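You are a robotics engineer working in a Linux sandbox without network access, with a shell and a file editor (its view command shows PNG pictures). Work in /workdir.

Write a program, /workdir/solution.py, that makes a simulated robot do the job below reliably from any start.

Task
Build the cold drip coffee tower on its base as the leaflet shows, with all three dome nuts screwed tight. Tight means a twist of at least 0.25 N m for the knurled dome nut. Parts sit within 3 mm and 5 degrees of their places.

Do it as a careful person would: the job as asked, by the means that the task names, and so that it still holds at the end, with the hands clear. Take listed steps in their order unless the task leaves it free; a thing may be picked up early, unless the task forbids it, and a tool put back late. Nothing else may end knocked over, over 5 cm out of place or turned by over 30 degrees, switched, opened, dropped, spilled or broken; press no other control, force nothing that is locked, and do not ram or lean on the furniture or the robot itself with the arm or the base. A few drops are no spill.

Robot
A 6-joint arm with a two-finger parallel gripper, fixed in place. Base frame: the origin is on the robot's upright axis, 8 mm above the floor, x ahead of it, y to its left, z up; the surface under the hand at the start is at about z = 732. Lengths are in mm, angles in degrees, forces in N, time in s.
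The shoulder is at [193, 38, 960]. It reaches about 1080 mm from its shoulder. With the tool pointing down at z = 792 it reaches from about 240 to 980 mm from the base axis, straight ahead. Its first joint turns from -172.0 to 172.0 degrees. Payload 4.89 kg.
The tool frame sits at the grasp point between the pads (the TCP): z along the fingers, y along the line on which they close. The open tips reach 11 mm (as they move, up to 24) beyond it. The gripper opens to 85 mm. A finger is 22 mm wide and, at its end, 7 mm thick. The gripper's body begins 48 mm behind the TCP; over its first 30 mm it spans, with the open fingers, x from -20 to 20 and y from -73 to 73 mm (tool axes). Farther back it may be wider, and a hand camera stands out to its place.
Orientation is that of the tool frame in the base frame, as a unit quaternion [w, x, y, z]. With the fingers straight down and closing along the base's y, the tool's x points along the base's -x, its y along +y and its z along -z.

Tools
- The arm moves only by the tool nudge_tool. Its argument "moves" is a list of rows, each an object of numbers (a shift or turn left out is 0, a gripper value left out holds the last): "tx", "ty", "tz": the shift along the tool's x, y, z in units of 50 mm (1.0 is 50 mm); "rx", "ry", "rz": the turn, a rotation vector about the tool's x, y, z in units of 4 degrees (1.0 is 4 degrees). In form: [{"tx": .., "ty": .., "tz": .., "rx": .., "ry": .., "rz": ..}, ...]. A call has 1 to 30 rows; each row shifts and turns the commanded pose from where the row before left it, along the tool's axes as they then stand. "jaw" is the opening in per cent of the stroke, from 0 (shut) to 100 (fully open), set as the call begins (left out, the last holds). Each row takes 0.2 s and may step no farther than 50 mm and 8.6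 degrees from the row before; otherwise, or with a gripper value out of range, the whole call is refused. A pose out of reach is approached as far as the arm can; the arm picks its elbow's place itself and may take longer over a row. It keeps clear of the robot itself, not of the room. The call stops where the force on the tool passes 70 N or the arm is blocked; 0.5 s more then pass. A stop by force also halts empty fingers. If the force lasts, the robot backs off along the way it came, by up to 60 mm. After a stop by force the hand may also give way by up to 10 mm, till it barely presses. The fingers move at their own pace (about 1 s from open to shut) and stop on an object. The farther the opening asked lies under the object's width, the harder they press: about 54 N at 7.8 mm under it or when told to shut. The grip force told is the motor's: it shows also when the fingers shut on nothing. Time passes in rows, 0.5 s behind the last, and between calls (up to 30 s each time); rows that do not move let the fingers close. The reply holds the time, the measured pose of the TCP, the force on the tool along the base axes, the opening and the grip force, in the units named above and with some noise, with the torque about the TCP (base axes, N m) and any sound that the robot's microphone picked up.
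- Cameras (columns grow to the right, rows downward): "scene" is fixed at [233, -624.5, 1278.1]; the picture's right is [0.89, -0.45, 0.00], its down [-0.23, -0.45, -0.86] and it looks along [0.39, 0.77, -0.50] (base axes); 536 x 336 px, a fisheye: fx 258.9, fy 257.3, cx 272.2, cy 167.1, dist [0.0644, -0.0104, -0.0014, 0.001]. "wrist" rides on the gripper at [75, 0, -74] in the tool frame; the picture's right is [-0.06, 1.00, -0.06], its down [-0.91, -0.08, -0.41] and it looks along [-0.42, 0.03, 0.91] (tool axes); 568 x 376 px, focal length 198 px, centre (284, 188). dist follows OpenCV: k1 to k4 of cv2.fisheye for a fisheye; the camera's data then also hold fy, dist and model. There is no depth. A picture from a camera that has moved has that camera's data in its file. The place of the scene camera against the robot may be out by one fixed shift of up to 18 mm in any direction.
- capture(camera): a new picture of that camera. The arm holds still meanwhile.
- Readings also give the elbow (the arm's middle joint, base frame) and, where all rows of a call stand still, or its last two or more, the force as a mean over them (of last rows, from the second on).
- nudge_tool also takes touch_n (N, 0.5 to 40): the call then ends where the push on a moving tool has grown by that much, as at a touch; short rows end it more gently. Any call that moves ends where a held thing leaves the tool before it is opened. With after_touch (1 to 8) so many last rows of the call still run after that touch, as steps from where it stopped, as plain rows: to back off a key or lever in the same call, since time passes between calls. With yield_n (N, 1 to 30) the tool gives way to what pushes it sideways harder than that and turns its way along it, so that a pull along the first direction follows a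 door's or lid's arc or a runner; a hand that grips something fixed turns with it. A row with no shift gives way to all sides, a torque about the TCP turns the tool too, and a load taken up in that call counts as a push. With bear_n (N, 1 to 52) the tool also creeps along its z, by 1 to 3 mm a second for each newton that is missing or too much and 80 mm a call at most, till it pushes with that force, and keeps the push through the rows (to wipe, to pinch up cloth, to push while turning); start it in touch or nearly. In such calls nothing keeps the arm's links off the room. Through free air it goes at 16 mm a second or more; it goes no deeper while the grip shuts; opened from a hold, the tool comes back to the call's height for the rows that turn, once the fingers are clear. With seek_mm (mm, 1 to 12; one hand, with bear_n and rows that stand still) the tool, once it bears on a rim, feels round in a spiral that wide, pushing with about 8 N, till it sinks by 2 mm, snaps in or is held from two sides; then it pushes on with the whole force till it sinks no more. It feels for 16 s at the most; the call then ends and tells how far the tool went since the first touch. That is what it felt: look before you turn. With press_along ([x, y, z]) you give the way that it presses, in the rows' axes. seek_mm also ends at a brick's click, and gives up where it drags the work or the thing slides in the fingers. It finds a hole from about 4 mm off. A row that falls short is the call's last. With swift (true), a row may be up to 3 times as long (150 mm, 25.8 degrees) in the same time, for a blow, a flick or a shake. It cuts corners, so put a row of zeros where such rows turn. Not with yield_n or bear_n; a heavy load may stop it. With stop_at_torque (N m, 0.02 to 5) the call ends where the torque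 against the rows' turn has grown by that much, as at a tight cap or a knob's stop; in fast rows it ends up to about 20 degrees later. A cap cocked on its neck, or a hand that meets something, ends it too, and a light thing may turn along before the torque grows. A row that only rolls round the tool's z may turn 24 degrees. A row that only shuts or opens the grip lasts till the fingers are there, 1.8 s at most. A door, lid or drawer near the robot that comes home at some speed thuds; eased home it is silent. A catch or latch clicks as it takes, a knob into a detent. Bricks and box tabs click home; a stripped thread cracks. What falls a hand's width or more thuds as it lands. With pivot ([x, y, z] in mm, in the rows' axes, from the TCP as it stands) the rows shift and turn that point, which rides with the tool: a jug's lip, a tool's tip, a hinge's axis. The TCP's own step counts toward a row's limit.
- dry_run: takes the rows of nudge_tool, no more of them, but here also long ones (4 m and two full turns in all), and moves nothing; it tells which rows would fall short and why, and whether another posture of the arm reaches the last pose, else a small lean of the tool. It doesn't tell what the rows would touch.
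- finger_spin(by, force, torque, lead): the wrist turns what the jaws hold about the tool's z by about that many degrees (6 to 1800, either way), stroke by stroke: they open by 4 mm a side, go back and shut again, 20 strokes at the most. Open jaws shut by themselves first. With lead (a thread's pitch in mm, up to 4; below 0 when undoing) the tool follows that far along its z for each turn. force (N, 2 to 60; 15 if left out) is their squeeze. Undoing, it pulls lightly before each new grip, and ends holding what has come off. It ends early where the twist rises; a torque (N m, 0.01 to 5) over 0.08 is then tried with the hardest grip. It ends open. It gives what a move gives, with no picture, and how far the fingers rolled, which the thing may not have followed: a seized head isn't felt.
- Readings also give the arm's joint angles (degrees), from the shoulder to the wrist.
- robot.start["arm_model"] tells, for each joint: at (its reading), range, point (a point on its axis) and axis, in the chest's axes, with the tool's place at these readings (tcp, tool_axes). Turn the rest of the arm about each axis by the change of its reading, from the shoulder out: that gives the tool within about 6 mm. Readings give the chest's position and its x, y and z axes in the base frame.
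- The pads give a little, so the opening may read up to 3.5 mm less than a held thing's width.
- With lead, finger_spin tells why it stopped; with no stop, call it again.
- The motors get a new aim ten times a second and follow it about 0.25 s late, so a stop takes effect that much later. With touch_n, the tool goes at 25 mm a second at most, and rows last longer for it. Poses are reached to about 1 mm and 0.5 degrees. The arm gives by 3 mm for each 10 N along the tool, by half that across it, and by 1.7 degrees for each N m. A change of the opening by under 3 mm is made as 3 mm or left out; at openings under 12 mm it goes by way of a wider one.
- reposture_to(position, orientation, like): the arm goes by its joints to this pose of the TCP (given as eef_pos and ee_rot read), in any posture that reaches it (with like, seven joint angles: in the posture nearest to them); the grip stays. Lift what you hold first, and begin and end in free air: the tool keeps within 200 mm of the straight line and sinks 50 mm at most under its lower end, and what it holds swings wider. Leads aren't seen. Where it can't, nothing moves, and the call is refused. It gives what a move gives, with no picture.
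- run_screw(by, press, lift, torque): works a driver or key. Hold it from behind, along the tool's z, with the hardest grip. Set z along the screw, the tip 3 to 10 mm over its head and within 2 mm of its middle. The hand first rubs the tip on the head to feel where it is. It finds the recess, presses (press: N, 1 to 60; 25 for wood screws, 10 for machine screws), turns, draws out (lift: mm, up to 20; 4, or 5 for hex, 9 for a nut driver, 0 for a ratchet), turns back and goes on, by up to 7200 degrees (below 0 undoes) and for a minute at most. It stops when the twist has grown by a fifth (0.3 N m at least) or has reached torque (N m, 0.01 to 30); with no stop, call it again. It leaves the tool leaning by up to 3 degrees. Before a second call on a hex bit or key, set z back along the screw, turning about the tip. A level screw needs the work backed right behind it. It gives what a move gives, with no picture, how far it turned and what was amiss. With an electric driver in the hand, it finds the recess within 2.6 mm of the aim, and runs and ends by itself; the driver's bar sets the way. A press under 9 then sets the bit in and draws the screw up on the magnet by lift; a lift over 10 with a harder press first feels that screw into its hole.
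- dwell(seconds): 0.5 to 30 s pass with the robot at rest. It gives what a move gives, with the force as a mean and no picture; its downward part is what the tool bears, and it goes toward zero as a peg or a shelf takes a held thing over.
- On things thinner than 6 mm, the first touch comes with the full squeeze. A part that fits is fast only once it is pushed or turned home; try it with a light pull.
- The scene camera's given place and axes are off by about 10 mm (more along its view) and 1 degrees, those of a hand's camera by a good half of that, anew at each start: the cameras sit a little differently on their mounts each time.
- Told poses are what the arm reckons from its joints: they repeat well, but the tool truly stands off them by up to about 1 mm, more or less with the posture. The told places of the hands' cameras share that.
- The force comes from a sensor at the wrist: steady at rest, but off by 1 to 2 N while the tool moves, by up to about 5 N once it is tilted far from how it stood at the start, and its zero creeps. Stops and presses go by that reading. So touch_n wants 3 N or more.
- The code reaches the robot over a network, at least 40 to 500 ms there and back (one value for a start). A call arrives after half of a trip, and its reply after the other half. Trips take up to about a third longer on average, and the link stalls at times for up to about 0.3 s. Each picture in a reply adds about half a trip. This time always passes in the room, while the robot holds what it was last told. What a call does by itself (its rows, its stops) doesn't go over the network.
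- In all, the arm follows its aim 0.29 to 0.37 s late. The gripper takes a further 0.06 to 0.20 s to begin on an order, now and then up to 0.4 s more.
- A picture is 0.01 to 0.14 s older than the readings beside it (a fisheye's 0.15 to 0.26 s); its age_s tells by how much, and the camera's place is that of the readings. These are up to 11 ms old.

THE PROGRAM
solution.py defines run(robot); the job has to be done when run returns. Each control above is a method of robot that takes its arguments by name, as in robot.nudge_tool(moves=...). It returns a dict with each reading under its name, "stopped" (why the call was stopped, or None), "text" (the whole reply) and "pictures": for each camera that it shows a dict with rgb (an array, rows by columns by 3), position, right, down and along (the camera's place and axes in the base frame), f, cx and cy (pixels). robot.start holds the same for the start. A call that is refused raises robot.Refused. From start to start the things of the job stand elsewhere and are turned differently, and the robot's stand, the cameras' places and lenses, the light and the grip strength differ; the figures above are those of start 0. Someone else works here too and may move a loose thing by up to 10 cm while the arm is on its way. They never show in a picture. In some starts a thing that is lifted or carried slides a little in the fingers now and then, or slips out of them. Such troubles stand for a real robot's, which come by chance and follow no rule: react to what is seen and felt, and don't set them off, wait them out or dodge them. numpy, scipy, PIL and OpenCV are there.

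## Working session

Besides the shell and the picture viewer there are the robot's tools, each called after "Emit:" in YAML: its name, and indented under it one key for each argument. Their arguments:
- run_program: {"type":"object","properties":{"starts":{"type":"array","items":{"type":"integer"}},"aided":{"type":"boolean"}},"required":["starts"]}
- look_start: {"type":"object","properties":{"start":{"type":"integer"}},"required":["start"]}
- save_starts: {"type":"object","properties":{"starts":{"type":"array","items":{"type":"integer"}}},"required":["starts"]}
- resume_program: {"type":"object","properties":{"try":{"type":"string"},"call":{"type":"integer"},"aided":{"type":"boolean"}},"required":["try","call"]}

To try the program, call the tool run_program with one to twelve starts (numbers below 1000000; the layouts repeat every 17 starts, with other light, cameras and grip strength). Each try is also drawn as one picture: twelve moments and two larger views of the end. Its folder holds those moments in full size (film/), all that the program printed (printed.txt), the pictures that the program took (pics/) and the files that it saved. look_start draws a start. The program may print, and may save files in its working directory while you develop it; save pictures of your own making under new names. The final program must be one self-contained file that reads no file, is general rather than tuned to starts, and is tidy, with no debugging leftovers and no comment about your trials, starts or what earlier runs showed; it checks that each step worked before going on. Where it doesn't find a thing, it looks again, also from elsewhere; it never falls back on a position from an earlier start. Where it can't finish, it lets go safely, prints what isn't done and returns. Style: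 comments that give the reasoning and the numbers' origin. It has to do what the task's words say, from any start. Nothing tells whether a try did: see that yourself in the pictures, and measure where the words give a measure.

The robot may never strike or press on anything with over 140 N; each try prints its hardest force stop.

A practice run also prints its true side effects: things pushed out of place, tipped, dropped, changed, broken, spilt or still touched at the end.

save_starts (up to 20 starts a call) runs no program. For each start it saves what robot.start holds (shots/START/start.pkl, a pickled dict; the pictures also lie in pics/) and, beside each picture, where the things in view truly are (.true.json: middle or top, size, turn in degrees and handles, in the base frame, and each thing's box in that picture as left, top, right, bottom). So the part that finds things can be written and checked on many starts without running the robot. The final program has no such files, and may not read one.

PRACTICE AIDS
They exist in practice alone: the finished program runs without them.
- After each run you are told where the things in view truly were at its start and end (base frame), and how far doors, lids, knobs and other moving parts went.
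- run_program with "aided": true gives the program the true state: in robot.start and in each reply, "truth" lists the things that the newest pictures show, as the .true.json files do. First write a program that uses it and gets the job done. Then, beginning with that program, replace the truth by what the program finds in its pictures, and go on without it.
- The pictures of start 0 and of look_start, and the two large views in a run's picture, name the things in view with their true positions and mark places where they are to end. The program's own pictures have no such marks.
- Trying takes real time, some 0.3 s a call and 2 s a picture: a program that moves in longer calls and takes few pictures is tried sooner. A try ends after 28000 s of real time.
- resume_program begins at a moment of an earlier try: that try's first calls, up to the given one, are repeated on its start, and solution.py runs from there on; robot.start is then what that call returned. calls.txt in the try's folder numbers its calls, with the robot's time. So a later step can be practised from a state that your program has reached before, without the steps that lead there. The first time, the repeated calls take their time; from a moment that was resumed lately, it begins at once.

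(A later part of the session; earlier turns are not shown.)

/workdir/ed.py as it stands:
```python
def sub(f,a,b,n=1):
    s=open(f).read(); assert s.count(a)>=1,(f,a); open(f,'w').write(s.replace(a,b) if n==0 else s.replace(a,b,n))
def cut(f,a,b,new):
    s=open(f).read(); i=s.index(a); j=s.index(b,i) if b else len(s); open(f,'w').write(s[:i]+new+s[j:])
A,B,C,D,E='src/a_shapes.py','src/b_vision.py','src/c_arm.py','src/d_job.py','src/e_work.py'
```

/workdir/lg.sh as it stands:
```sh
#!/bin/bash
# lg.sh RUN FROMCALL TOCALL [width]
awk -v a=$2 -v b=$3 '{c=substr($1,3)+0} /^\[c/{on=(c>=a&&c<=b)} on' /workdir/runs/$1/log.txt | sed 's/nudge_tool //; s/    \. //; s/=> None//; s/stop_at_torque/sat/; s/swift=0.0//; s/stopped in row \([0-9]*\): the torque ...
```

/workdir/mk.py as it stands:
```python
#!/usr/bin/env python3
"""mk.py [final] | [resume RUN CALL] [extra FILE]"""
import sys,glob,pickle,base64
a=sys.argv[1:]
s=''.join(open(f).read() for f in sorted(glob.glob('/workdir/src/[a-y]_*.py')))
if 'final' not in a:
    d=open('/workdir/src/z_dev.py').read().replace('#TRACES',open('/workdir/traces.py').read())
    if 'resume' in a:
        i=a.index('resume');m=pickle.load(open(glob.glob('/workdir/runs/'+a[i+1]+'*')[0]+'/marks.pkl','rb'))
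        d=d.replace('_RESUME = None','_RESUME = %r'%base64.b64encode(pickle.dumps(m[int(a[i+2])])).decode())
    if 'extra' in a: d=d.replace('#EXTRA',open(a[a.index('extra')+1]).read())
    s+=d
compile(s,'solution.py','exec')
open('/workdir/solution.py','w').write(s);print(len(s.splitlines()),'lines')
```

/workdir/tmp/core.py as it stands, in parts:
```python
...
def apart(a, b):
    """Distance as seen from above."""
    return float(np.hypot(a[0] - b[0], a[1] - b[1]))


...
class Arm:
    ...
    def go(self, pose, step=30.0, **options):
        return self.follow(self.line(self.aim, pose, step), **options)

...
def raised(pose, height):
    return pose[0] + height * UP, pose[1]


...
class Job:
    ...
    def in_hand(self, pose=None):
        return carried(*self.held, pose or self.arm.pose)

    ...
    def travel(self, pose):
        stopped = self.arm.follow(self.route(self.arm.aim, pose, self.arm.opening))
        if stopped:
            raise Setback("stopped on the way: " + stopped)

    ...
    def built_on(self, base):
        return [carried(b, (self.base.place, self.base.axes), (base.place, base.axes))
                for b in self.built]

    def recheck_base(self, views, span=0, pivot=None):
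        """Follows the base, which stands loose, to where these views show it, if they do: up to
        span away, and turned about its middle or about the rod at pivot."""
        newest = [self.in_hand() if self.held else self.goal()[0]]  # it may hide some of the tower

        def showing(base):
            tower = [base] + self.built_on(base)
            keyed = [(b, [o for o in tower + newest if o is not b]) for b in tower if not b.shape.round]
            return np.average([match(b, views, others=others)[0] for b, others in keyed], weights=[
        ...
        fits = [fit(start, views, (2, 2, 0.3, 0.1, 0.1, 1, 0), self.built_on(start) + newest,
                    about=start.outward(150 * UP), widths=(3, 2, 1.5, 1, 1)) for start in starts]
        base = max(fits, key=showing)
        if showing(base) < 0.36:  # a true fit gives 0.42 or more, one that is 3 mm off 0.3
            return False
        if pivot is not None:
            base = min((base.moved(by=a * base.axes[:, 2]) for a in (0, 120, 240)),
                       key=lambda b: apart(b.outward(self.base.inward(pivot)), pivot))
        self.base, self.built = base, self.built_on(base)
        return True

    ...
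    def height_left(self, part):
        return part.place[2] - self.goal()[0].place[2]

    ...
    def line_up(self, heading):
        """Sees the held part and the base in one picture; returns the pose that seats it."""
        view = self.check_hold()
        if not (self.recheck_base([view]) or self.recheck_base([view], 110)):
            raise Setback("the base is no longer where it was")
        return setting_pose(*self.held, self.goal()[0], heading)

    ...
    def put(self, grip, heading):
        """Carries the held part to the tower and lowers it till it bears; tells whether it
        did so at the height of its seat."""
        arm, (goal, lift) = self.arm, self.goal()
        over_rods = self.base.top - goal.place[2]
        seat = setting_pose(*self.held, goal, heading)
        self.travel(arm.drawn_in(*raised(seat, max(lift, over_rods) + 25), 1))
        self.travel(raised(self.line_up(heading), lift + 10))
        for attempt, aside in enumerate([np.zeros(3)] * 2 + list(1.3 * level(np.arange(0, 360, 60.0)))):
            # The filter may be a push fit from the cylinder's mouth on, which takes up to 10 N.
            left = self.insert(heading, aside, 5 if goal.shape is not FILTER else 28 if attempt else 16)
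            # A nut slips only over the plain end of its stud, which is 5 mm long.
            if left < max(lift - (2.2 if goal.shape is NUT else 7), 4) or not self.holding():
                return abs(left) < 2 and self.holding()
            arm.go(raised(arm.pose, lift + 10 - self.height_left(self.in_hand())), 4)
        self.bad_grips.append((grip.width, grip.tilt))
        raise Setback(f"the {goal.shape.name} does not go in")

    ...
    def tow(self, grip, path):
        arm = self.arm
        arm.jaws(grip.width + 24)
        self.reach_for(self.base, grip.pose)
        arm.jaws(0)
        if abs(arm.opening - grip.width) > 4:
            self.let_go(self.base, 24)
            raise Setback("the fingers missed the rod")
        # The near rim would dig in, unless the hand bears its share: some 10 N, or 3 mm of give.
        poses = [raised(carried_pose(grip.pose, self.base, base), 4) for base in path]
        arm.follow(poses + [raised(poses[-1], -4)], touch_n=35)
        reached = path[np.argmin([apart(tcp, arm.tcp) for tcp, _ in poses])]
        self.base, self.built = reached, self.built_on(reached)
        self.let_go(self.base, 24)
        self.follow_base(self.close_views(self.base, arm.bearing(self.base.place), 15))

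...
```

View /workdir/tmp/m.png

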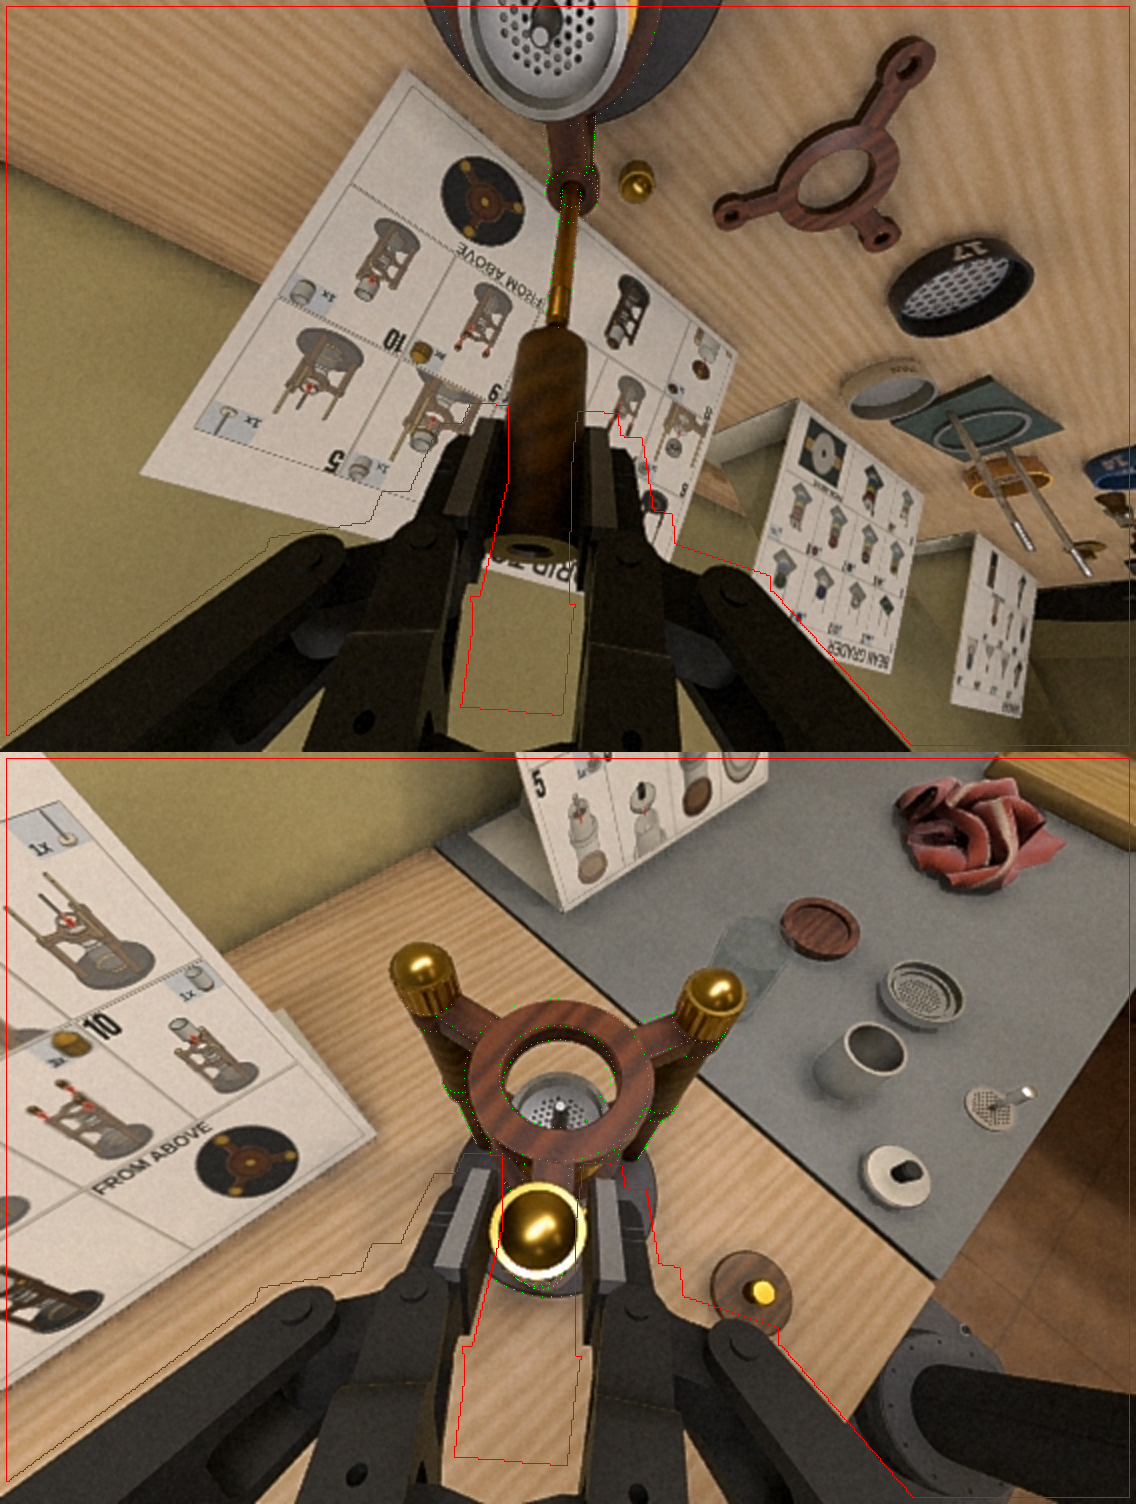

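```bash
cd /workdir && python3 - <<'EOF'
from ed import *
sub(D,'''    def recheck_base(self''','''    def note_base(self, base):
        self.base, self.built = base, self.built_on(base)

    def recheck_base(self''')
sub(D,'''        self.base, self.built = base, self.built_on(base)
        return True''','''        self.note_base(base)
        return True''')
sub(E,'''        reached = path[np.argmin([apart(tcp, arm.tcp) for tcp, _ in poses])]
        self.base, self.built = reached, self.built_on(reached)
''','''        self.note_base(path[np.argmin([apart(tcp, arm.tcp) for tcp, _ in poses])])
''')
sub(E,'''        self.travel(raised(self.line_up(heading), lift + 10))
''','''        self.travel(raised(self.line_up(heading), lift + 10))
        sighted = self.base
''')
sub(E,'''            arm.go(raised(arm.pose, lift + 10 - self.height_left(self.in_hand())), 4)
''','''            arm.go(raised(arm.pose, lift + 10 - self.height_left(self.in_hand())), 4)
            self.note_base(sighted)  # little of it shows from here, so fit upon fit would drift
''')
EOF
./mk.py && cp -r src tmp/src_047
```

```text
2048 lines
```

Emit:
run_program:
  starts: [211,212,213,214,215,216,217,218,219,220,221]
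  aided: true

```text
start 211: the program ran to its end; ended at 1475 s after 600 calls; force stops 0; side effects: none; picture: runs/047_start211/film.png
truly, at the start (base frame, mm): drip flask middle [778.0, -195.0, 776.0], turned 127.0 degrees; tower shelf middle [986.0, 174.0, 750.0], turned 72.0 degrees; tower shelf middle [830.0, 245.0, 750.0], turned 163.0 degrees; coffee cylinder middle [661.0, -242.0, 771.0], turned 118.0 degrees; ceramic filter middle [516.0, -113.0, 779.0], turned -73.0 degrees; drip spreader middle [553.0, -152.0, 753.0], turned -23.0 degrees; tower pillar middle [768.0, 72.0, 773.0], turned 104.0 degrees; tower pillar middle [578.0, -28.0, 773.0], turned -1.0 degrees; tower pillar middle [753.0, 156.0, 773.0], turned -82.0 degrees; water vessel middle [632.0, 31.0, 780.0], turned -122.0 degrees; tower lid middle [695.0, -131.0, 758.0], turned -73.0 degrees; knurled dome nut middle [682.0, 154.0, 755.0], turned 70.0 degrees; knurled dome nut middle [848.0, 111.0, 755.0], turned 161.0 degrees; knurled dome nut middle [633.0, -79.0, 755.0], turned 28.0 degrees
truly, at the end (base frame, mm): drip flask middle [813.0, -70.0, 789.0], turned 126.0 degrees; tower shelf middle [811.0, -54.0, 916.0], turned 9.0 degrees; tower shelf middle [802.0, -79.0, 849.0], turned 129.0 degrees; coffee cylinder middle [813.0, -70.0, 849.0], turned 124.0 degrees; drip spreader middle [813.0, -70.0, 878.0], turned -22.0 degrees; tower pillar middle [804.0, -9.0, 882.0], turned 101.0 degrees; tower pillar middle [766.0, -108.0, 882.0], turned -11.0 degrees; tower pillar middle [870.0, -92.0, 882.0], turned -101.0 degrees; water vessel middle [814.0, -69.0, 943.0], turned -131.0 degrees; tower lid middle [814.0, -70.0, 985.0], turned -61.0 degrees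; knurled dome nut middle [766.0, -108.0, 932.0], turned -80.0 degrees; knurled dome nut middle [804.0, -9.0, 932.0], turned 47.0 degrees; knurled dome nut middle [871.0, -92.0, 932.0], turned -75.0 degrees; tower base middle [814.0, -69.0, 839.0], turned -111.0 degrees; drip tower leaflet middle [1039.0, -170.0, 888.0], turned -120.0 degrees
Setback: the dome nut is not where it was seen
The tower is built.
built 14 calls 600 pics 175 clock 1475 cpu 125 MB 305

start 212: the program ran to its end; ended at 1169 s after 532 calls; force stops 0; side effects: none; picture: runs/047_start212/film.png
truly, at the start (base frame, mm): drip flask middle [528.0, -751.0, 775.0], turned -147.0 degrees; tower shelf middle [774.0, -431.0, 747.0], turned 115.0 degrees; tower shelf middle [669.0, -309.0, 747.0], turned -127.0 degrees; coffee cylinder middle [303.0, -497.0, 770.0], turned -178.0 degrees; ceramic filter middle [402.0, -380.0, 779.0], turned -150.0 degrees; drip spreader middle [386.0, -633.0, 750.0], turned -149.0 degrees; tower pillar middle [853.0, -313.0, 772.0], turned -25.0 degrees; tower pillar middle [463.0, -574.0, 772.0], turned 41.0 degrees; tower pillar middle [339.0, -422.0, 772.0], turned -68.0 degrees; water vessel middle [506.0, -654.0, 779.0], turned 136.0 degrees; tower lid middle [308.0, -618.0, 755.0], turned -65.0 degrees; knurled dome nut middle [495.0, -285.0, 752.0], turned 56.0 degrees; knurled dome nut middle [501.0, -404.0, 752.0], turned -65.0 degrees; knurled dome nut middle [434.0, -417.0, 752.0], turned -144.0 degrees; thumb nut middle [807.0, -145.0, 748.0], turned -106.0 degrees
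truly, at the end (base frame, mm): tower shelf middle [620.0, -523.0, 932.0], turned -19.0 degrees; tower shelf middle [626.0, -551.0, 857.0], turned -138.0 degrees; tower pillar middle [547.0, -551.0, 894.0], turned 42.0 degrees; tower pillar middle [637.0, -473.0, 894.0], turned -44.0 degrees; water vessel middle [614.0, -538.0, 962.0], turned 143.0 degrees; tower lid middle [614.0, -539.0, 1010.0], turned -39.0 degrees; knurled dome nut middle [547.0, -551.0, 950.0], turned -172.0 degrees; knurled dome nut middle [660.0, -589.0, 950.0], turned 81.0 degrees; knurled dome nut middle [636.0, -473.0, 950.0], turned 9.0 degrees; tower base middle [614.0, -538.0, 846.0], turned -139.0 degrees; drip tower leaflet middle [817.0, -673.0, 875.0], turned -139.0 degrees
The tower is built.
built 14 calls 532 pics 153 clock 1169 cpu 107 MB 309

start 213: the program ran to its end; ended at 1353 s after 576 calls; force stops 0; side effects: none; picture: runs/047_start213/film.png
truly, at the start (base frame, mm): drip flask middle [675.0, -129.0, 779.0], turned 66.0 degrees; tower shelf middle [953.0, 75.0, 750.0], turned 30.0 degrees; tower shelf middle [795.0, 240.0, 750.0], turned -15.0 degrees; coffee cylinder middle [559.0, -52.0, 774.0], turned 67.0 degrees; ceramic filter middle [550.0, -215.0, 783.0], turned -105.0 degrees; drip spreader middle [498.0, -144.0, 753.0], turned -56.0 degrees; tower pillar middle [468.0, -86.0, 776.0], turned 128.0 degrees; tower pillar middle [669.0, 142.0, 776.0], turned -94.0 degrees; tower pillar middle [769.0, 110.0, 776.0], turned -42.0 degrees; water vessel middle [687.0, -229.0, 784.0], turned -144.0 degrees; tower lid middle [498.0, 4.0, 759.0], turned -14.0 degrees; knurled dome nut middle [558.0, 29.0, 756.0], turned -124.0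 degrees; knurled dome nut middle [605.0, -14.0, 756.0], turned -8.0 degrees; knurled dome nut middle [607.0, -139.0, 756.0], turned 49.0 degrees; tower base middle [804.0, -34.0, 853.0], turned -161.0 degrees
truly, at the end (base frame, mm): drip flask middle [805.0, -34.0, 794.0], turned 146.0 degrees; tower shelf middle [809.0, -50.0, 941.0], turned -161.0 degrees; tower shelf middle [816.0, -21.0, 864.0], turned -41.0 degrees; coffee cylinder middle [804.0, -34.0, 864.0], turned 67.0 degrees; drip spreader middle [804.0, -34.0, 897.0], turned -28.0 degrees; tower pillar middle [827.0, -101.0, 902.0], turned 138.0 degrees; tower pillar middle [851.0, 20.0, 902.0], turned -101.0 degrees; tower pillar middle [735.0, -20.0, 902.0], turned -46.0 degrees; water vessel middle [804.0, -34.0, 973.0], turned -120.0 degrees; tower lid middle [803.0, -34.0, 1022.0], turned -6.0 degrees; knurled dome nut middle [735.0, -20.0, 960.0], turned -117.0 degrees; knurled dome nut middle [827.0, -101.0, 960.0], turned -1.0 degrees; knurled dome nut middle [851.0, 20.0, 960.0], turned 76.0 degrees; tower base middle [804.0, -34.0, 853.0], turned -161.0 degrees; drip tower leaflet middle [973.0, -249.0, 879.0], turned -125.0 degrees
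The tower is built.
built 14 calls 576 pics 157 clock 1353 cpu 99 MB 302

start 214: the program ran to its end; ended at 1342 s after 558 calls; force stops 0; side effects: none; picture: runs/047_start214/film.png
truly, at the start (base frame, mm): drip flask middle [667.0, -35.0, 772.0], turned 131.0 degrees; tower shelf middle [947.0, 170.0, 746.0], turned -132.0 degrees; tower shelf middle [800.0, 307.0, 746.0], turned -73.0 degrees; coffee cylinder middle [648.0, -200.0, 767.0], turned 56.0 degrees; ceramic filter middle [796.0, -155.0, 775.0], turned -160.0 degrees; drip spreader middle [668.0, 150.0, 749.0], turned -24.0 degrees; tower pillar middle [545.0, -6.0, 769.0], turned -155.0 degrees; tower pillar middle [524.0, 37.0, 769.0], turned 62.0 degrees; tower pillar middle [772.0, 170.0, 769.0], turned -62.0 degrees; water vessel middle [629.0, 73.0, 776.0], turned 26.0 degrees; tower lid middle [532.0, -71.0, 753.0], turned -179.0 degrees; knurled dome nut middle [692.0, -111.0, 751.0], turned -146.0 degrees; knurled dome nut middle [724.0, 158.0, 751.0], turned 114.0 degrees; knurled dome nut middle [564.0, -161.0, 751.0], turned 23.0 degrees
truly, at the end (base frame, mm): drip flask middle [845.0, 17.0, 785.0], turned 161.0 degrees; tower shelf middle [842.0, 2.0, 916.0], turned 172.0 degrees; tower shelf middle [858.0, 23.0, 847.0], turned -68.0 degrees; coffee cylinder middle [844.0, 17.0, 847.0], turned 43.0 degrees; drip spreader middle [843.0, 17.0, 877.0], turned -16.0 degrees; tower pillar middle [836.0, -46.0, 881.0], turned -144.0 degrees; tower pillar middle [795.0, 56.0, 881.0], turned 69.0 degrees; tower pillar middle [903.0, 40.0, 881.0], turned -69.0 degrees; water vessel middle [844.0, 16.0, 944.0], turned 26.0 degrees; tower lid middle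 [844.0, 17.0, 987.0], turned -159.0 degrees; knurled dome nut middle [903.0, 40.0, 932.0], turned 131.0 degrees; knurled dome nut middle [836.0, -46.0, 932.0], turned -6.0 degrees; knurled dome nut middle [795.0, 55.0, 932.0], turned -56.0 degrees; tower base middle [844.0, 17.0, 837.0], turned -68.0 degrees; drip tower leaflet middle [1025.0, -142.0, 881.0], turned -116.0 degrees
The tower is built.
built 14 calls 558 pics 153 clock 1342 cpu 107 MB 305

start 215: the program ran to its end; ended at 1765 s after 784 calls; force stops 0; side effects: none; picture: runs/047_start215/film.png
truly, at the start (base frame, mm): drip flask middle [795.0, -220.0, 774.0], turned 17.0 degrees; tower shelf middle [1077.0, -17.0, 747.0], turned 70.0 degrees; tower shelf middle [959.0, 98.0, 747.0], turned -121.0 degrees; coffee cylinder middle [881.0, -321.0, 769.0], turned 131.0 degrees; ceramic filter middle [699.0, -77.0, 778.0], turned -69.0 degrees; drip spreader middle [648.0, -221.0, 750.0], turned -119.0 degrees; tower pillar middle [889.0, 180.0, 771.0], turned 61.0 degrees; tower pillar middle [747.0, -122.0, 771.0], turned 162.0 degrees; tower pillar middle [906.0, -13.0, 771.0], turned 37.0 degrees; water vessel middle [683.0, -333.0, 779.0], turned -118.0 degrees; tower lid middle [830.0, 56.0, 755.0], turned 177.0 degrees; knurled dome nut middle [680.0, -179.0, 752.0], turned -143.0 degrees; knurled dome nut middle [826.0, -99.0, 752.0], turned -89.0 degrees; knurled dome nut middle [1031.0, 219.0, 752.0], turned -139.0 degrees
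truly, at the end (base frame, mm): drip flask middle [833.0, -224.0, 789.0], turned -2.0 degrees; tower shelf middle [834.0, -209.0, 928.0], turned -5.0 degrees; tower shelf middle [846.0, -235.0, 855.0], turned -125.0 degrees; coffee cylinder middle [832.0, -226.0, 855.0], turned 168.0 degrees; drip spreader middle [832.0, -226.0, 887.0], turned -135.0 degrees; tower pillar middle [838.0, -158.0, 892.0], turned 20.0 degrees; tower pillar middle [888.0, -263.0, 892.0], turned 156.0 degrees; tower pillar middle [771.0, -253.0, 892.0], turned 8.0 degrees; water vessel middle [683.0, -333.0, 779.0], turned -118.0 degrees; tower lid middle [830.0, 56.0, 755.0], turned 177.0 degrees; knurled dome nut middle [887.0, -263.0, 946.0], turned -134.0 degrees; knurled dome nut middle [838.0, -157.0, 946.0], turned -57.0 degrees; knurled dome nut middle [1031.0, 219.0, 752.0], turned -139.0 degrees; thumb nut middle [1068.0, 287.0, 749.0], turned -85.0 degrees; green grading screen middle [1181.0, 300.0, 754.0], turned -130.0 degrees; black grading screen middle [1164.0, 161.0, 754.0], turned -153.0 degrees
Setback: the drip spreader is not where it was seen
Setback: the dome nut is not where it was seen
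Setback: no dome nut is to be seen
Setback: no dome nut is to be seen
Setback: no dome nut is to be seen
Setback: no dome nut is to be seen
Setback: no dome nut is to be seen
Not done: the dome nut is not built in; the water vessel is not built in; the lid is not built in
built 11 calls 784 pics 271 clock 1765 cpu 234 MB 314

start 216: the program ran to its end; ended at 1175 s after 563 calls; force stops 0; side effects: none; picture: runs/047_start216/film.png
truly, at the start (base frame, mm): drip flask middle [793.0, 2.0, 769.0], turned -34.0 degrees; tower shelf middle [1069.0, 41.0, 744.0], turned -114.0 degrees; tower shelf middle [862.0, 119.0, 744.0], turned -120.0 degrees; coffee cylinder middle [767.0, -188.0, 764.0], turned 43.0 degrees; ceramic filter middle [563.0, -198.0, 773.0], turned -144.0 degrees; drip spreader middle [990.0, 183.0, 747.0], turned -160.0 degrees; tower pillar middle [923.0, 215.0, 766.0], turned 114.0 degrees; tower pillar middle [640.0, -114.0, 766.0], turned -35.0 degrees; tower pillar middle [743.0, 104.0, 766.0], turned -160.0 degrees; water vessel middle [659.0, -38.0, 773.0], turned -46.0 degrees; tower lid middle [677.0, -165.0, 751.0], turned 84.0 degrees; knurled dome nut middle [802.0, -256.0, 749.0], turned 80.0 degrees; knurled dome nut middle [921.0, 24.0, 749.0], turned -153.0 degrees; knurled dome nut middle [581.0, -101.0, 749.0], turned 166.0 degrees; filter lid middle [490.0, -373.0, 753.0], turned -163.0 degrees; filter press middle [423.0, -438.0, 760.0], turned -155.0 degrees
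truly, at the end (base frame, mm): drip flask middle [893.0, -100.0, 782.0], turned -90.0 degrees; tower shelf middle [899.0, -113.0, 909.0], turned -151.0 degrees; tower shelf middle [899.0, -113.0, 842.0], turned -151.0 degrees; coffee cylinder middle [892.0, -100.0, 842.0], turned 63.0 degrees; drip spreader middle [891.0, -100.0, 871.0], turned 178.0 degrees; tower pillar middle [922.0, -154.0, 875.0], turned 67.0 degrees; tower pillar middle [830.0, -99.0, 875.0], turned -10.0 degrees; tower pillar middle [923.0, -48.0, 875.0], turned 175.0 degrees; water vessel middle [892.0, -100.0, 936.0], turned -48.0 degrees; tower lid middle [891.0, -100.0, 978.0], turned 93.0 degrees; knurled dome nut middle [923.0, -48.0, 925.0], turned -164.0 degrees; knurled dome nut middle [831.0, -99.0, 924.0], turned -37.0 degrees; knurled dome nut middle [921.0, -154.0, 925.0], turned -98.0 degrees; tower base middle [892.0, -100.0, 833.0], turned -151.0 degrees; drip tower leaflet middle [1104.0, -233.0, 873.0], turned -121.0 degrees
The tower is built.
built 14 calls 563 pics 155 clock 1175 cpu 127 MB 303

start 217: the program ran to its end; ended at 1278 s after 546 calls; force stops 0; side effects: none; picture: runs/047_start217/film.png
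truly, at the start (base frame, mm): drip flask middle [588.0, -459.0, 775.0], turned -102.0 degrees; tower shelf middle [868.0, -161.0, 748.0], turned 13.0 degrees; tower shelf middle [793.0, -2.0, 748.0], turned -146.0 degrees; coffee cylinder middle [613.0, -155.0, 770.0], turned -36.0 degrees; ceramic filter middle [459.0, -433.0, 779.0], turned 180.0 degrees; drip spreader middle [367.0, -252.0, 751.0], turned -107.0 degrees; tower pillar middle [601.0, -335.0, 772.0], turned 3.0 degrees; tower pillar middle [395.0, -382.0, 772.0], turned -125.0 degrees; tower pillar middle [670.0, -110.0, 772.0], turned 11.0 degrees; water vessel middle [504.0, -505.0, 779.0], turned 11.0 degrees; tower lid middle [527.0, -356.0, 756.0], turned 136.0 degrees; knurled dome nut middle [631.0, -87.0, 753.0], turned 71.0 degrees; knurled dome nut middle [486.0, -314.0, 753.0], turned -104.0 degrees; knurled dome nut middle [554.0, -233.0, 753.0], turned -10.0 degrees; filter cup middle [352.0, -438.0, 767.0], turned -145.0 degrees; filter lid middle [238.0, -363.0, 756.0], turned -122.0 degrees
truly, at the end (base frame, mm): drip flask middle [715.0, -286.0, 789.0], turned -123.0 degrees; tower shelf middle [717.0, -269.0, 926.0], turned -9.0 degrees; tower shelf middle [728.0, -296.0, 854.0], turned -128.0 degrees; coffee cylinder middle [715.0, -286.0, 854.0], turned -53.0 degrees; drip spreader middle [716.0, -287.0, 885.0], turned -96.0 degrees; tower pillar middle [653.0, -310.0, 890.0], turned -22.0 degrees; tower pillar middle [725.0, -221.0, 890.0], turned -100.0 degrees; water vessel middle [714.0, -286.0, 955.0], turned 36.0 degrees; tower lid middle [714.0, -285.0, 1001.0], turned 150.0 degrees; knurled dome nut middle [766.0, -327.0, 943.0], turned 180.0 degrees; knurled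 dome nut middle [653.0, -310.0, 943.0], turned 23.0 degrees; knurled dome nut middle [724.0, -220.0, 943.0], turned 112.0 degrees; tower base middle [715.0, -286.0, 844.0], turned -128.0 degrees; drip tower leaflet middle [808.0, -541.0, 882.0], turned -147.0 degrees
The tower is built.
built 14 calls 546 pics 154 clock 1278 cpu 99 MB 301

start 218: the program ran to its end; ended at 1122 s after 549 calls; force stops 0; side effects: none; picture: runs/047_start218/film.png
truly, at the start (base frame, mm): drip flask middle [812.0, -382.0, 768.0], turned -139.0 degrees; tower shelf middle [1105.0, 31.0, 741.0], turned 161.0 degrees; tower shelf middle [940.0, 152.0, 741.0], turned -136.0 degrees; coffee cylinder middle [530.0, -164.0, 763.0], turned -74.0 degrees; ceramic filter middle [780.0, -25.0, 772.0], turned 121.0 degrees; drip spreader middle [722.0, -343.0, 744.0], turned 55.0 degrees; tower pillar middle [733.0, -185.0, 765.0], turned 134.0 degrees; tower pillar middle [794.0, -271.0, 765.0], turned 17.0 degrees; tower pillar middle [793.0, 166.0, 765.0], turned -138.0 degrees; water vessel middle [837.0, -313.0, 772.0], turned -176.0 degrees; tower lid middle [649.0, -121.0, 749.0], turned -2.0 degrees; knurled dome nut middle [731.0, -92.0, 746.0], turned -14.0 degrees; knurled dome nut middle [803.0, 20.0, 746.0], turned 170.0 degrees; knurled dome nut middle [729.0, -272.0, 746.0], turned 40.0 degrees; filter lid middle [516.0, -276.0, 750.0], turned -90.0 degrees; filter cup middle [570.0, -341.0, 761.0], turned -129.0 degrees
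truly, at the end (base frame, mm): drip flask middle [848.0, -145.0, 781.0], turned -88.0 degrees; tower shelf middle [862.0, -151.0, 915.0], turned -120.0 degrees; tower shelf middle [862.0, -152.0, 845.0], turned -120.0 degrees; coffee cylinder middle [849.0, -143.0, 845.0], turned -74.0 degrees; drip spreader middle [849.0, -143.0, 875.0], turned 53.0 degrees; tower pillar middle [848.0, -80.0, 880.0], turned 160.0 degrees; tower pillar middle [792.0, -176.0, 880.0], turned 42.0 degrees; water vessel middle [848.0, -144.0, 944.0], turned -163.0 degrees; tower lid middle [847.0, -143.0, 989.0], turned 4.0 degrees; knurled dome nut middle [904.0, -176.0, 932.0], turned -171.0 degrees; knurled dome nut middle [792.0, -176.0, 932.0], turned -4.0 degrees; knurled dome nut middle [848.0, -80.0, 932.0], turned -94.0 degrees; tower base middle [848.0, -144.0, 835.0], turned -120.0 degrees; drip tower leaflet middle [1082.0, -322.0, 859.0], turned -123.0 degrees
The tower is built.
built 14 calls 549 pics 153 clock 1122 cpu 105 MB 303

start 219: the program ran to its end; ended at 1451 s after 621 calls; force stops 0; side effects: none; picture: runs/047_start219/film.png
truly, at the start (base frame, mm): drip flask middle [707.0, -221.0, 772.0], turned 138.0 degrees; tower shelf middle [1072.0, 71.0, 743.0], turned -39.0 degrees; tower shelf middle [923.0, 172.0, 743.0], turned -115.0 degrees; coffee cylinder middle [905.0, -357.0, 767.0], turned 128.0 degrees; ceramic filter middle [882.0, 40.0, 777.0], turned 174.0 degrees; drip spreader middle [799.0, -174.0, 746.0], turned -70.0 degrees; tower pillar middle [804.0, 64.0, 769.0], turned 68.0 degrees; tower pillar middle [690.0, -13.0, 769.0], turned -38.0 degrees; tower pillar middle [611.0, -88.0, 769.0], turned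 -162.0 degrees; water vessel middle [829.0, -259.0, 777.0], turned -37.0 degrees; tower lid middle [662.0, -143.0, 752.0], turned 50.0 degrees; knurled dome nut middle [1062.0, -85.0, 749.0], turned 134.0 degrees; knurled dome nut middle [595.0, -181.0, 749.0], turned 82.0 degrees; knurled dome nut middle [784.0, -11.0, 749.0], turned 20.0 degrees; filter plate middle [461.0, -464.0, 745.0], turned -87.0 degrees; filter press middle [413.0, -338.0, 757.0], turned -108.0 degrees
truly, at the end (base frame, mm): drip flask middle [827.0, -210.0, 787.0], turned 129.0 degrees; tower shelf middle [841.0, -219.0, 936.0], turned -124.0 degrees; tower shelf middle [810.0, -217.0, 858.0], turned 116.0 degrees; coffee cylinder middle [826.0, -209.0, 858.0], turned 63.0 degrees; drip spreader middle [826.0, -208.0, 891.0], turned -90.0 degrees; tower pillar middle [831.0, -139.0, 897.0], turned 18.0 degrees; tower pillar middle [762.0, -240.0, 897.0], turned 158.0 degrees; water vessel middle [826.0, -209.0, 967.0], turned -32.0 degrees; tower lid middle [826.0, -209.0, 1017.0], turned 54.0 degrees; knurled dome nut middle [831.0, -139.0, 954.0], turned 64.0 degrees; knurled dome nut middle [885.0, -250.0, 954.0], turned 67.0 degrees; knurled dome nut middle [761.0, -241.0, 954.0], turned -29.0 degrees; tower base middle [826.0, -210.0, 847.0], turned -124.0 degrees
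The tower is built.
built 14 calls 621 pics 171 clock 1451 cpu 146 MB 300

start 220: the program ran to its end; ended at 1308 s after 578 calls; force stops 0; side effects: none; picture: runs/047_start220/film.png
truly, at the start (base frame, mm): drip flask middle [821.0, -52.0, 766.0], turned -78.0 degrees; tower shelf middle [1075.0, -68.0, 739.0], turned 44.0 degrees; tower shelf middle [960.0, 112.0, 739.0], turned -114.0 degrees; coffee cylinder middle [797.0, -356.0, 761.0], turned 33.0 degrees; ceramic filter middle [860.0, 17.0, 770.0], turned 172.0 degrees; drip spreader middle [955.0, -38.0, 742.0], turned -179.0 degrees; tower pillar middle [691.0, -258.0, 763.0], turned -169.0 degrees; tower pillar middle [985.0, 20.0, 763.0], turned 110.0 degrees; tower pillar middle [882.0, -366.0, 763.0], turned 73.0 degrees; water vessel middle [679.0, -94.0, 770.0], turned 63.0 degrees; tower lid middle [839.0, -273.0, 747.0], turned -68.0 degrees; knurled dome nut middle [742.0, -177.0, 744.0], turned 55.0 degrees; knurled dome nut middle [619.0, -191.0, 744.0], turned -5.0 degrees; knurled dome nut middle [775.0, 56.0, 744.0], turned 73.0 degrees; filter cup middle [543.0, -398.0, 758.0], turned -98.0 degrees; filter press middle [404.0, -387.0, 753.0], turned -123.0 degrees
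truly, at the end (base frame, mm): drip flask middle [861.0, -124.0, 780.0], turned -50.0 degrees; tower shelf middle [858.0, -140.0, 918.0], turned 174.0 degrees; tower shelf middle [859.0, -140.0, 845.0], turned 174.0 degrees; coffee cylinder middle [861.0, -124.0, 845.0], turned 33.0 degrees; drip spreader middle [861.0, -124.0, 877.0], turned -173.0 degrees; tower pillar middle [920.0, -97.0, 882.0], turned -127.0 degrees; tower pillar middle [853.0, -189.0, 882.0], turned 122.0 degrees; tower pillar middle [806.0, -83.0, 882.0], turned 110.0 degrees; water vessel middle [860.0, -124.0, 947.0], turned 70.0 degrees; tower lid middle [860.0, -125.0, 993.0], turned -35.0 degrees; knurled dome nut middle [853.0, -189.0, 935.0], turned 6.0 degrees; knurled dome nut middle [921.0, -96.0, 935.0], turned -38.0 degrees; knurled dome nut middle [806.0, -84.0, 935.0], turned 15.0 degrees; tower base middle [860.0, -123.0, 835.0], turned -66.0 degrees; drip tower leaflet middle [1125.0, -317.0, 859.0], turned -122.0 degrees
The tower is built.
built 14 calls 578 pics 157 clock 1308 cpu 101 MB 300

start 221: the program ran to its end; ended at 1358 s after 677 calls; force stops 0; side effects: none; picture: runs/047_start221/film.png
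truly, at the start (base frame, mm): drip flask middle [621.0, -158.0, 764.0], turned 141.0 degrees; tower shelf middle [1107.0, 71.0, 738.0], turned 38.0 degrees; tower shelf middle [909.0, 152.0, 738.0], turned -104.0 degrees; coffee cylinder middle [784.0, -268.0, 760.0], turned -12.0 degrees; ceramic filter middle [631.0, -227.0, 768.0], turned -36.0 degrees; drip spreader middle [530.0, -141.0, 741.0], turned 33.0 degrees; tower pillar middle [762.0, 86.0, 761.0], turned 111.0 degrees; tower pillar middle [1049.0, 0.0, 761.0], turned -123.0 degrees; tower pillar middle [683.0, -266.0, 761.0], turned 42.0 degrees; water vessel middle [740.0, -191.0, 769.0], turned 141.0 degrees; tower lid middle [777.0, -15.0, 746.0], turned 120.0 degrees; knurled dome nut middle [694.0, 47.0, 743.0], turned -98.0 degrees; knurled dome nut middle [835.0, 226.0, 743.0], turned 14.0 degrees; knurled dome nut middle [658.0, 5.0, 743.0], turned -172.0 degrees; filter cup middle [517.0, -317.0, 756.0], turned -163.0 degrees; filter press middle [374.0, -326.0, 751.0], turned -131.0 degrees
truly, at the end (base frame, mm): drip flask middle [879.0, -128.0, 778.0], turned 97.0 degrees; tower shelf middle [888.0, -114.0, 914.0], turned -35.0 degrees; tower shelf middle [885.0, -142.0, 843.0], turned -154.0 degrees; coffee cylinder middle [879.0, -128.0, 843.0], turned 3.0 degrees; drip spreader middle [880.0, -127.0, 873.0], turned 55.0 degrees; tower pillar middle [915.0, -74.0, 878.0], turned 84.0 degrees; tower pillar middle [813.0, -122.0, 878.0], turned -141.0 degrees; tower pillar middle [906.0, -187.0, 878.0], turned 45.0 degrees; water vessel middle [878.0, -128.0, 943.0], turned 148.0 degrees; tower lid middle [878.0, -127.0, 988.0], turned 112.0 degrees; knurled dome nut middle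 [915.0, -74.0, 931.0], turned -164.0 degrees; knurled dome nut middle [813.0, -122.0, 931.0], turned -82.0 degrees; knurled dome nut middle [906.0, -186.0, 931.0], turned 119.0 degrees; tower base middle [878.0, -127.0, 833.0], turned -155.0 degrees; drip tower leaflet middle [1065.0, -300.0, 857.0], turned -139.0 degrees
Setback: the pillar does not go in
The tower is built.
built 14 calls 677 pics 191 clock 1358 cpu 120 MB 302
```

```bash
cd /workdir && ./lg.sh 047_start215 0 790 170 | grep -E 'dome nut|!!|seek_lost|find_parts|forget_gone => \([a-z]' | grep -vE 'check_hold|as_gripped|on_tower|fasten' | head -70
```

```text
[c42 p20 t78] find_parts 
 dome nut@[ 680.64 -179.94 741.28] lean0.0 err[ 0.6 -0.9 0.3] tilt0
 dome nut@[826.64 -99.94 741.28] lean0.0 err[ 0.6 -0.9 0.3] tilt0
 dome nut@[1067.64 286.06 741.28] lean0.0 err[36.6 67.1 0.3] tilt0
[c152 p58 t335] !! locate Setback: the drip spreader is not where it was seen
[c152 p58 t335] !! take Setback: the drip spreader is not where it was seen
[c152 p58 t335] !! add_part Setback: the drip spreader is not where it was seen
[c192 p77 t420] seek_lost => (drip spreader@[ 599.41 -168.63 741.04] lean0.0 err[-0.6 -0.6 0. ] tilt0) 
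[c192 p77 t420] find_parts 
 dome nut@[ 680.64 -179.94 741.28] lean0.0 err[ 0.6 -0.9 0.3] tilt0
 dome nut@[826.64 -99.94 741.28] lean0.0 err[ 0.6 -0.9 0.3] tilt0
 dome nut@[1067.64 286.06 741.28] lean0.0 err[36.6 67.1 0.3] tilt0
[c393 p141 t821] seen? dome nut@[ 680.09 -179.51 741.81] lean0.0 err[ 0.1 -0.5 0.8] tilt0 m0.76
[c393 p141 t821] locate => dome nut@[ 680.09 -179.51 741.81] lean0.0 err[ 0.1 -0.5 0.8] tilt0 
[c396 p142 t825] seen? dome nut@[ 680.14 -179.98 741.56] lean0.0 err[ 0.1 -1. 0.6] tilt0 m0.81
[c396 p142 t825] locate => dome nut@[ 680.14 -179.98 741.56] lean0.0 err[ 0.1 -1. 0.6] tilt0 
[c414 p148 t854] seen? dome nut@[ 887.81 -261.31 944.2 ] lean0.2 err[ 0.8 -0.3 2.2] tilt0 m0.73
[c457 p150 t970] seen? dome nut@[ 887.06 -263.41 937.2 ] lean0.1 err[-0.9 -0.4 2.2] tilt0 m0.60
[c462 p152 t986] seen? dome nut@[826.15 -99.9 741.32] lean0.0 err[ 0.1 -0.9 0.3] tilt0 m0.77
[c462 p152 t986] locate => dome nut@[826.15 -99.9 741.32] lean0.0 err[ 0.1 -0.9 0.3] tilt0 
[c465 p153 t991] seen? dome nut@[826.39 -99.97 741.18] lean0.0 err[ 0.4 -1. 0.2] tilt0 m0.97
[c465 p153 t991] locate => dome nut@[826.39 -99.97 741.18] lean0.0 err[ 0.4 -1. 0.2] tilt0 
[c491 p161 t1031] seen? dome nut@[ 837.28 -157.82 943.48] lean0.2 err[0.3 0.2 1.5] tilt0 m0.70
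[c540 p163 t1157] seen? dome nut@[ 837.95 -157.88 935.46] lean0.1 err[-0.1 -0.9 0.5] tilt0 m0.59
[c545 p165 t1173] seen? dome nut@[1067.21 285.29 741.17] lean0.0 err[36.2 66.3 0.2] tilt0 m0.36
[c545 p165 t1173] !! locate Setback: the dome nut is not where it was seen
[c545 p165 t1173] !! take Setback: the dome nut is not where it was seen
[c545 p165 t1173] !! add_part Setback: the dome nut is not where it was seen
[c588 p184 t1273] seen? dome nut@[1045.43 264.01 740.87] lean0.0 err[14.4 45. -0.1] tilt0 m0.05
[c592 p186 t1284] seen? dome nut@[ 959.54 -208.94 740.86] lean0.0 err[ 72.5 54.1 -194.1] tilt0 m0.07
[c592 p186 t1284] seek_lost => () 
[c592 p186 t1284] find_parts 
[c592 p186 t1284] !! add_part Setback: no dome nut is to be seen
[c634 p205 t1388] seen? dome nut@[1044.92 264.15 740.85] lean0.0 err[13.9 45.1 -0.2] tilt0 m0.05
[c638 p207 t1401] seen? dome nut@[ 968.21 -230.44 740.89] lean0.0 err[ 81.2 32.6 -194.1] tilt0 m0.06
[c638 p207 t1401] seek_lost => () 
[c638 p207 t1401] find_parts 
[c638 p207 t1401] !! add_part Setback: no dome nut is to be seen
[c681 p226 t1504] seen? dome nut@[ 956.91 -212.74 740.93] lean0.0 err[ 69.9 50.3 -194.1] tilt0 m0.06
[c686 p228 t1519] seen? dome nut@[1044.6 262.11 740.84] lean0.0 err[13.6 43.1 -0.2] tilt0 m0.04
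[c691 p230 t1535] seen? dome nut@[ 889.38 -362.44 740.92] lean0.0 err[ 2.4 -99.4 -194.1] tilt0 m0.07
[c691 p230 t1535] seek_lost => () 
[c691 p230 t1535] find_parts 
[c691 p230 t1535] !! add_part Setback: no dome nut is to be seen
[c734 p249 t1644] seen? dome nut@[1047.21 263.97 740.89] lean0.0 err[16.2 45. -0.1] tilt0 m0.03
[c738 p251 t1655] seen? dome nut@[ 914. -220.6 753.44] lean90.0 err[ 27. 42.4 -181.6] tilt0 m0.33
[c738 p251 t1655] seek_lost => () 
[c738 p251 t1655] find_parts 
[c738 p251 t1655] !! add_part Setback: no dome nut is to be seen
[c780 p270 t1756] seen? dome nut@[1045.36 265.52 740.89] lean0.0 err[14.4 46.5 -0.1] tilt0 m0.05
[c780 p270 t1756] seek_lost => () 
[c780 p270 t1756] find_parts 
[c780 p270 t1756] !! add_part Setback: no dome nut is to be seen
```

```bash
cd /workdir && grep '!! put' runs/047_start221/log.txt; ./lg.sh 047_start221 150 300 150 | grep -E 'recheck_base|insert|plan|check_hold' | sed -n 1,60p
```

```text
[c296 p96 t539] !! put Setback: the pillar does not go in
[c150 p55 t297] insert (-8.60 [0. 0. 0.] 16) => -0.25 
[c152 p55 t301] plan => (20.37 grip(h-27 t0 w46.4) 11.53) 
[c165 p60 t321] check_hold => view drip spreader@[ 530.84 -140.47 762.57] lean0.0 err[-0.2 0.5 0.6] tilt0 m0.74 intool [ 0.8 0.1 23. ]
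[c167 p61 t327] check_hold => view drip spreader@[ 919.54 -142.32 957.37] lean0.2 err[-0.5 0.7 0.4] tilt0 m0.60 intool [ 1. 0.2 23.6]
[c167 p61 t327] recheck_base => True base@[ 919.87 -143.15 732.49] lean0.0 yaw71.03 err[-0.1 1.9 0.5] tilt0 m0.68
[c169 p62 t329] check_hold => view drip spreader@[ 919.74 -142.76 899.97] lean0.2 err[-0.3 1.2 1. ] tilt0 m0.62 intool [ 1. 0.2 23.6]
[c169 p62 t329] recheck_base => True base@[ 920.05 -143.31 732.44] lean0.0 yaw71.37 err[0. 1.7 0.4] tilt0 m0.73
[c174 p62 t338] insert (11.53 [0. 0. 0.] 5) => 0.10 
[c180 p64 t348] recheck_base => True base@[ 920.03 -143.52 732.71] lean0.0 yaw71.35 err[0. 1.5 0.7] tilt0 m0.71
[c180 p64 t348] plan => (16.84 grip(h2 t14 w21.7) -8.65) 
[c180 p64 t348] plan => (16.83 grip(h-28 t14 w21.7) -8.65) 
[c180 p64 t348] plan => (20.78 grip(h-30 t30 w21.7) 1.35) 
[c194 p69 t373] check_hold => view pillar@[ 682.78 -265.77 762.41] lean0.0 err[0.8 1.2 0.4] tilt0 m0.92 intool [ 9.3 0.1 53. ]
[c196 p70 t378] check_hold => view pillar@[ 963.07 -193.81 958.71] lean0.2 err[0.1 1.2 0.7] tilt0 m0.81 intool [ 9.3 0.1 53. ]
[c196 p70 t378] recheck_base => True base@[ 919.73 -143.66 732.52] lean0.1 yaw71.39 err[-0.3 1.3 0.5] tilt0 m0.69
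[c198 p71 t380] check_hold => view pillar@[ 962.77 -192.61 943.51] lean0.2 err[-0.2 1.4 0.5] tilt0 m0.79 intool [ 9.3 0.1 53. ]
[c198 p71 t380] recheck_base => True base@[ 919.79 -143.44 732.52] lean0.1 yaw71.24 err[-0.2 1.6 0.5] tilt0 m0.73
[c204 p71 t393] insert (-8.65 [0. 0. 0.] 5) => 0.22 
[c210 p73 t405] recheck_base => True base@[ 920. -143.33 732.67] lean0.1 yaw71.26 err[-0. 1.7 0.7] tilt0 m0.60
[c210 p73 t405] plan => (15.48 grip(h2 t6 w21.7) -8.74) 
[c210 p73 t405] plan => (20.56 grip(h-30 t30 w21.7) -8.74) 
[c222 p78 t427] check_hold => view pillar@[761.91 87.39 761.95] lean0.0 err[-0.1 1.4 -0.1] tilt0 m0.78 intool [ 3.6 0.1 52.3]
[c224 p79 t431] check_hold => view pillar@[941.73 -81.69 957.77] lean0.3 err[-0.3 1.3 0.8] tilt0 m0.78 intool [ 3.3 0.2 52.1]
[c224 p79 t431] recheck_base => True base@[ 919.77 -143.22 732.53] lean0.0 yaw71.55 err[-0.2 1.8 0.5] tilt0 m0.67
[c226 p80 t433] check_hold => view pillar@[941.43 -80.93 943.39] lean0.2 err[0.4 1.1 0.4] tilt0 m0.76 intool [ 3.3 0.2 52.1]
[c226 p80 t433] recheck_base => True base@[ 919.68 -143.45 732.44] lean0.0 yaw71.73 err[-0.3 1.5 0.4] tilt0 m0.68
[c230 p80 t444] insert (-8.74 [0. 0. 0.] 5) => 0.51 
[c236 p82 t454] recheck_base => True base@[ 919.75 -143.41 732.48] lean0.1 yaw71.49 err[-0.2 1.6 0.5] tilt0 m0.58
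[c236 p82 t454] plan => (20.63 grip(h-30 t30 w21.7) -18.51) 
[c248 p87 t475] check_hold => view pillar@[1049.52 0.53 762.51] lean0.0 err[0.5 0.5 0.5] tilt0 m0.79 intool [19.7 -0. 51.5]
[c250 p88 t480] check_hold => view pillar@[ 855.72 -155.24 958.54] lean0.4 err[0.7 0.8 0.5] tilt0 m0.79 intool [19.7 -0. 51.5]
[c250 p88 t480] recheck_base => True base@[ 920.08 -143.56 732.36] lean0.0 yaw71.82 err[0.1 1.4 0.4] tilt0 m0.79
[c252 p89 t481] check_hold => view pillar@[ 852.11 -155.1 944.82] lean6.1 err[-2.9 1.9 1.8] tilt0 m0.91 intool [22.5 -0.1 48.3]
[c252 p89 t481] recheck_base => True base@[ 919.93 -143.24 732.34] lean0.0 yaw71.93 err[-0.1 1.8 0.3] tilt0 m0.79
[c257 p89 t489] insert (-18.51 [0. 0. 0.] 5) => 86.67 
[c259 p90 t491] check_hold => view pillar@[ 856.53 -156.39 943.35] lean0.1 err[-0.5 0.6 2.4] tilt6 m0.83 intool [22.5 -0.1 48.3]
[c259 p90 t491] recheck_base => True base@[ 919.69 -143.4 732.38] lean0.0 yaw71.86 err[-0.3 1.6 0.4] tilt0 m0.83
[c262 p90 t495] insert (-18.51 [0. 0. 0.] 5) => 86.43 
[c264 p91 t497] check_hold => view pillar@[ 855.63 -156.69 943.15] lean0.1 err[-0.4 1.3 2.2] tilt6 m0.84 intool [22.5 -0.1 48.3]
[c264 p91 t497] recheck_base => True base@[ 919.58 -143.16 732.38] lean0.0 yaw71.90 err[-0.4 1.8 0.4] tilt0 m0.82
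[c267 p91 t502] insert (-18.51 [1.3 0. 0. ] 5) => 86.72 
[c269 p92 t503] check_hold => view pillar@[ 857.03 -156.21 943.27] lean0.2 err[0. 0.8 2.3] tilt6 m0.84 intool [22.5 -0.1 48.3]
[c269 p92 t503] recheck_base => True base@[ 919.78 -143.16 732.4 ] lean0.0 yaw71.90 err[-0.2 1.8 0.4] tilt0 m0.82
[c273 p92 t510] insert (-18.51 [0.65 1.13 0. ] 5) => 86.70 
[c275 p93 t511] check_hold => view pillar@[ 855.83 -155.29 942.85] lean0.1 err[-0.2 0.7 2.9] tilt6 m0.80 intool [22.5 -0.1 48.3]
[c275 p93 t511] recheck_base => True base@[ 919.82 -143.17 732.36] lean0.0 yaw71.85 err[-0.2 1.8 0.4] tilt0 m0.82
[c277 p93 t514] insert (-18.51 [-0.65 1.13 0. ] 5) => 86.75 
[c279 p94 t516] check_hold => view pillar@[ 855.82 -155.25 943.17] lean0.2 err[-0.2 0.8 2.2] tilt6 m0.89 intool [22.5 -0.1 48.3]
[c279 p94 t516] recheck_base => True base@[ 919.8 -143.22 732.39] lean0.0 yaw71.84 err[-0.2 1.8 0.4] tilt0 m0.82
[c284 p94 t523] insert (-18.51 [-1.3 0. 0. ] 5) => 86.11 
[c286 p95 t525] check_hold => view pillar@[ 855.03 -156.29 943.05] lean0.1 err[0. 0.7 2.1] tilt6 m0.84 intool [22.5 -0.1 48.3]
[c286 p95 t525] recheck_base => True base@[ 920.14 -143.37 732.37] lean0.0 yaw71.93 err[0.1 1.6 0.4] tilt0 m0.83
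[c290 p95 t531] insert (-18.51 [-0.65 -1.13 0. ] 5) => 86.53 
[c292 p96 t533] check_hold => view pillar@[ 855.53 -158.09 943.35] lean0.1 err[-0.5 0.9 2.4] tilt6 m0.83 intool [22.5 -0.1 48.3]
[c292 p96 t533] recheck_base => True base@[ 919.82 -143.11 732.43] lean0.0 yaw71.90 err[-0.2 1.9 0.4] tilt0 m0.82
[c295 p96 t537] insert (-18.51 [ 0.65 -1.13 0. ] 5) => 86.78 
[c298 p97 t547] check_hold => view pillar@[1048.61 0.57 757.12] lean0.1 err[-0.4 1.6 2.1] tilt6 m0.85 intool [22.5 -0.1 48.3]
```

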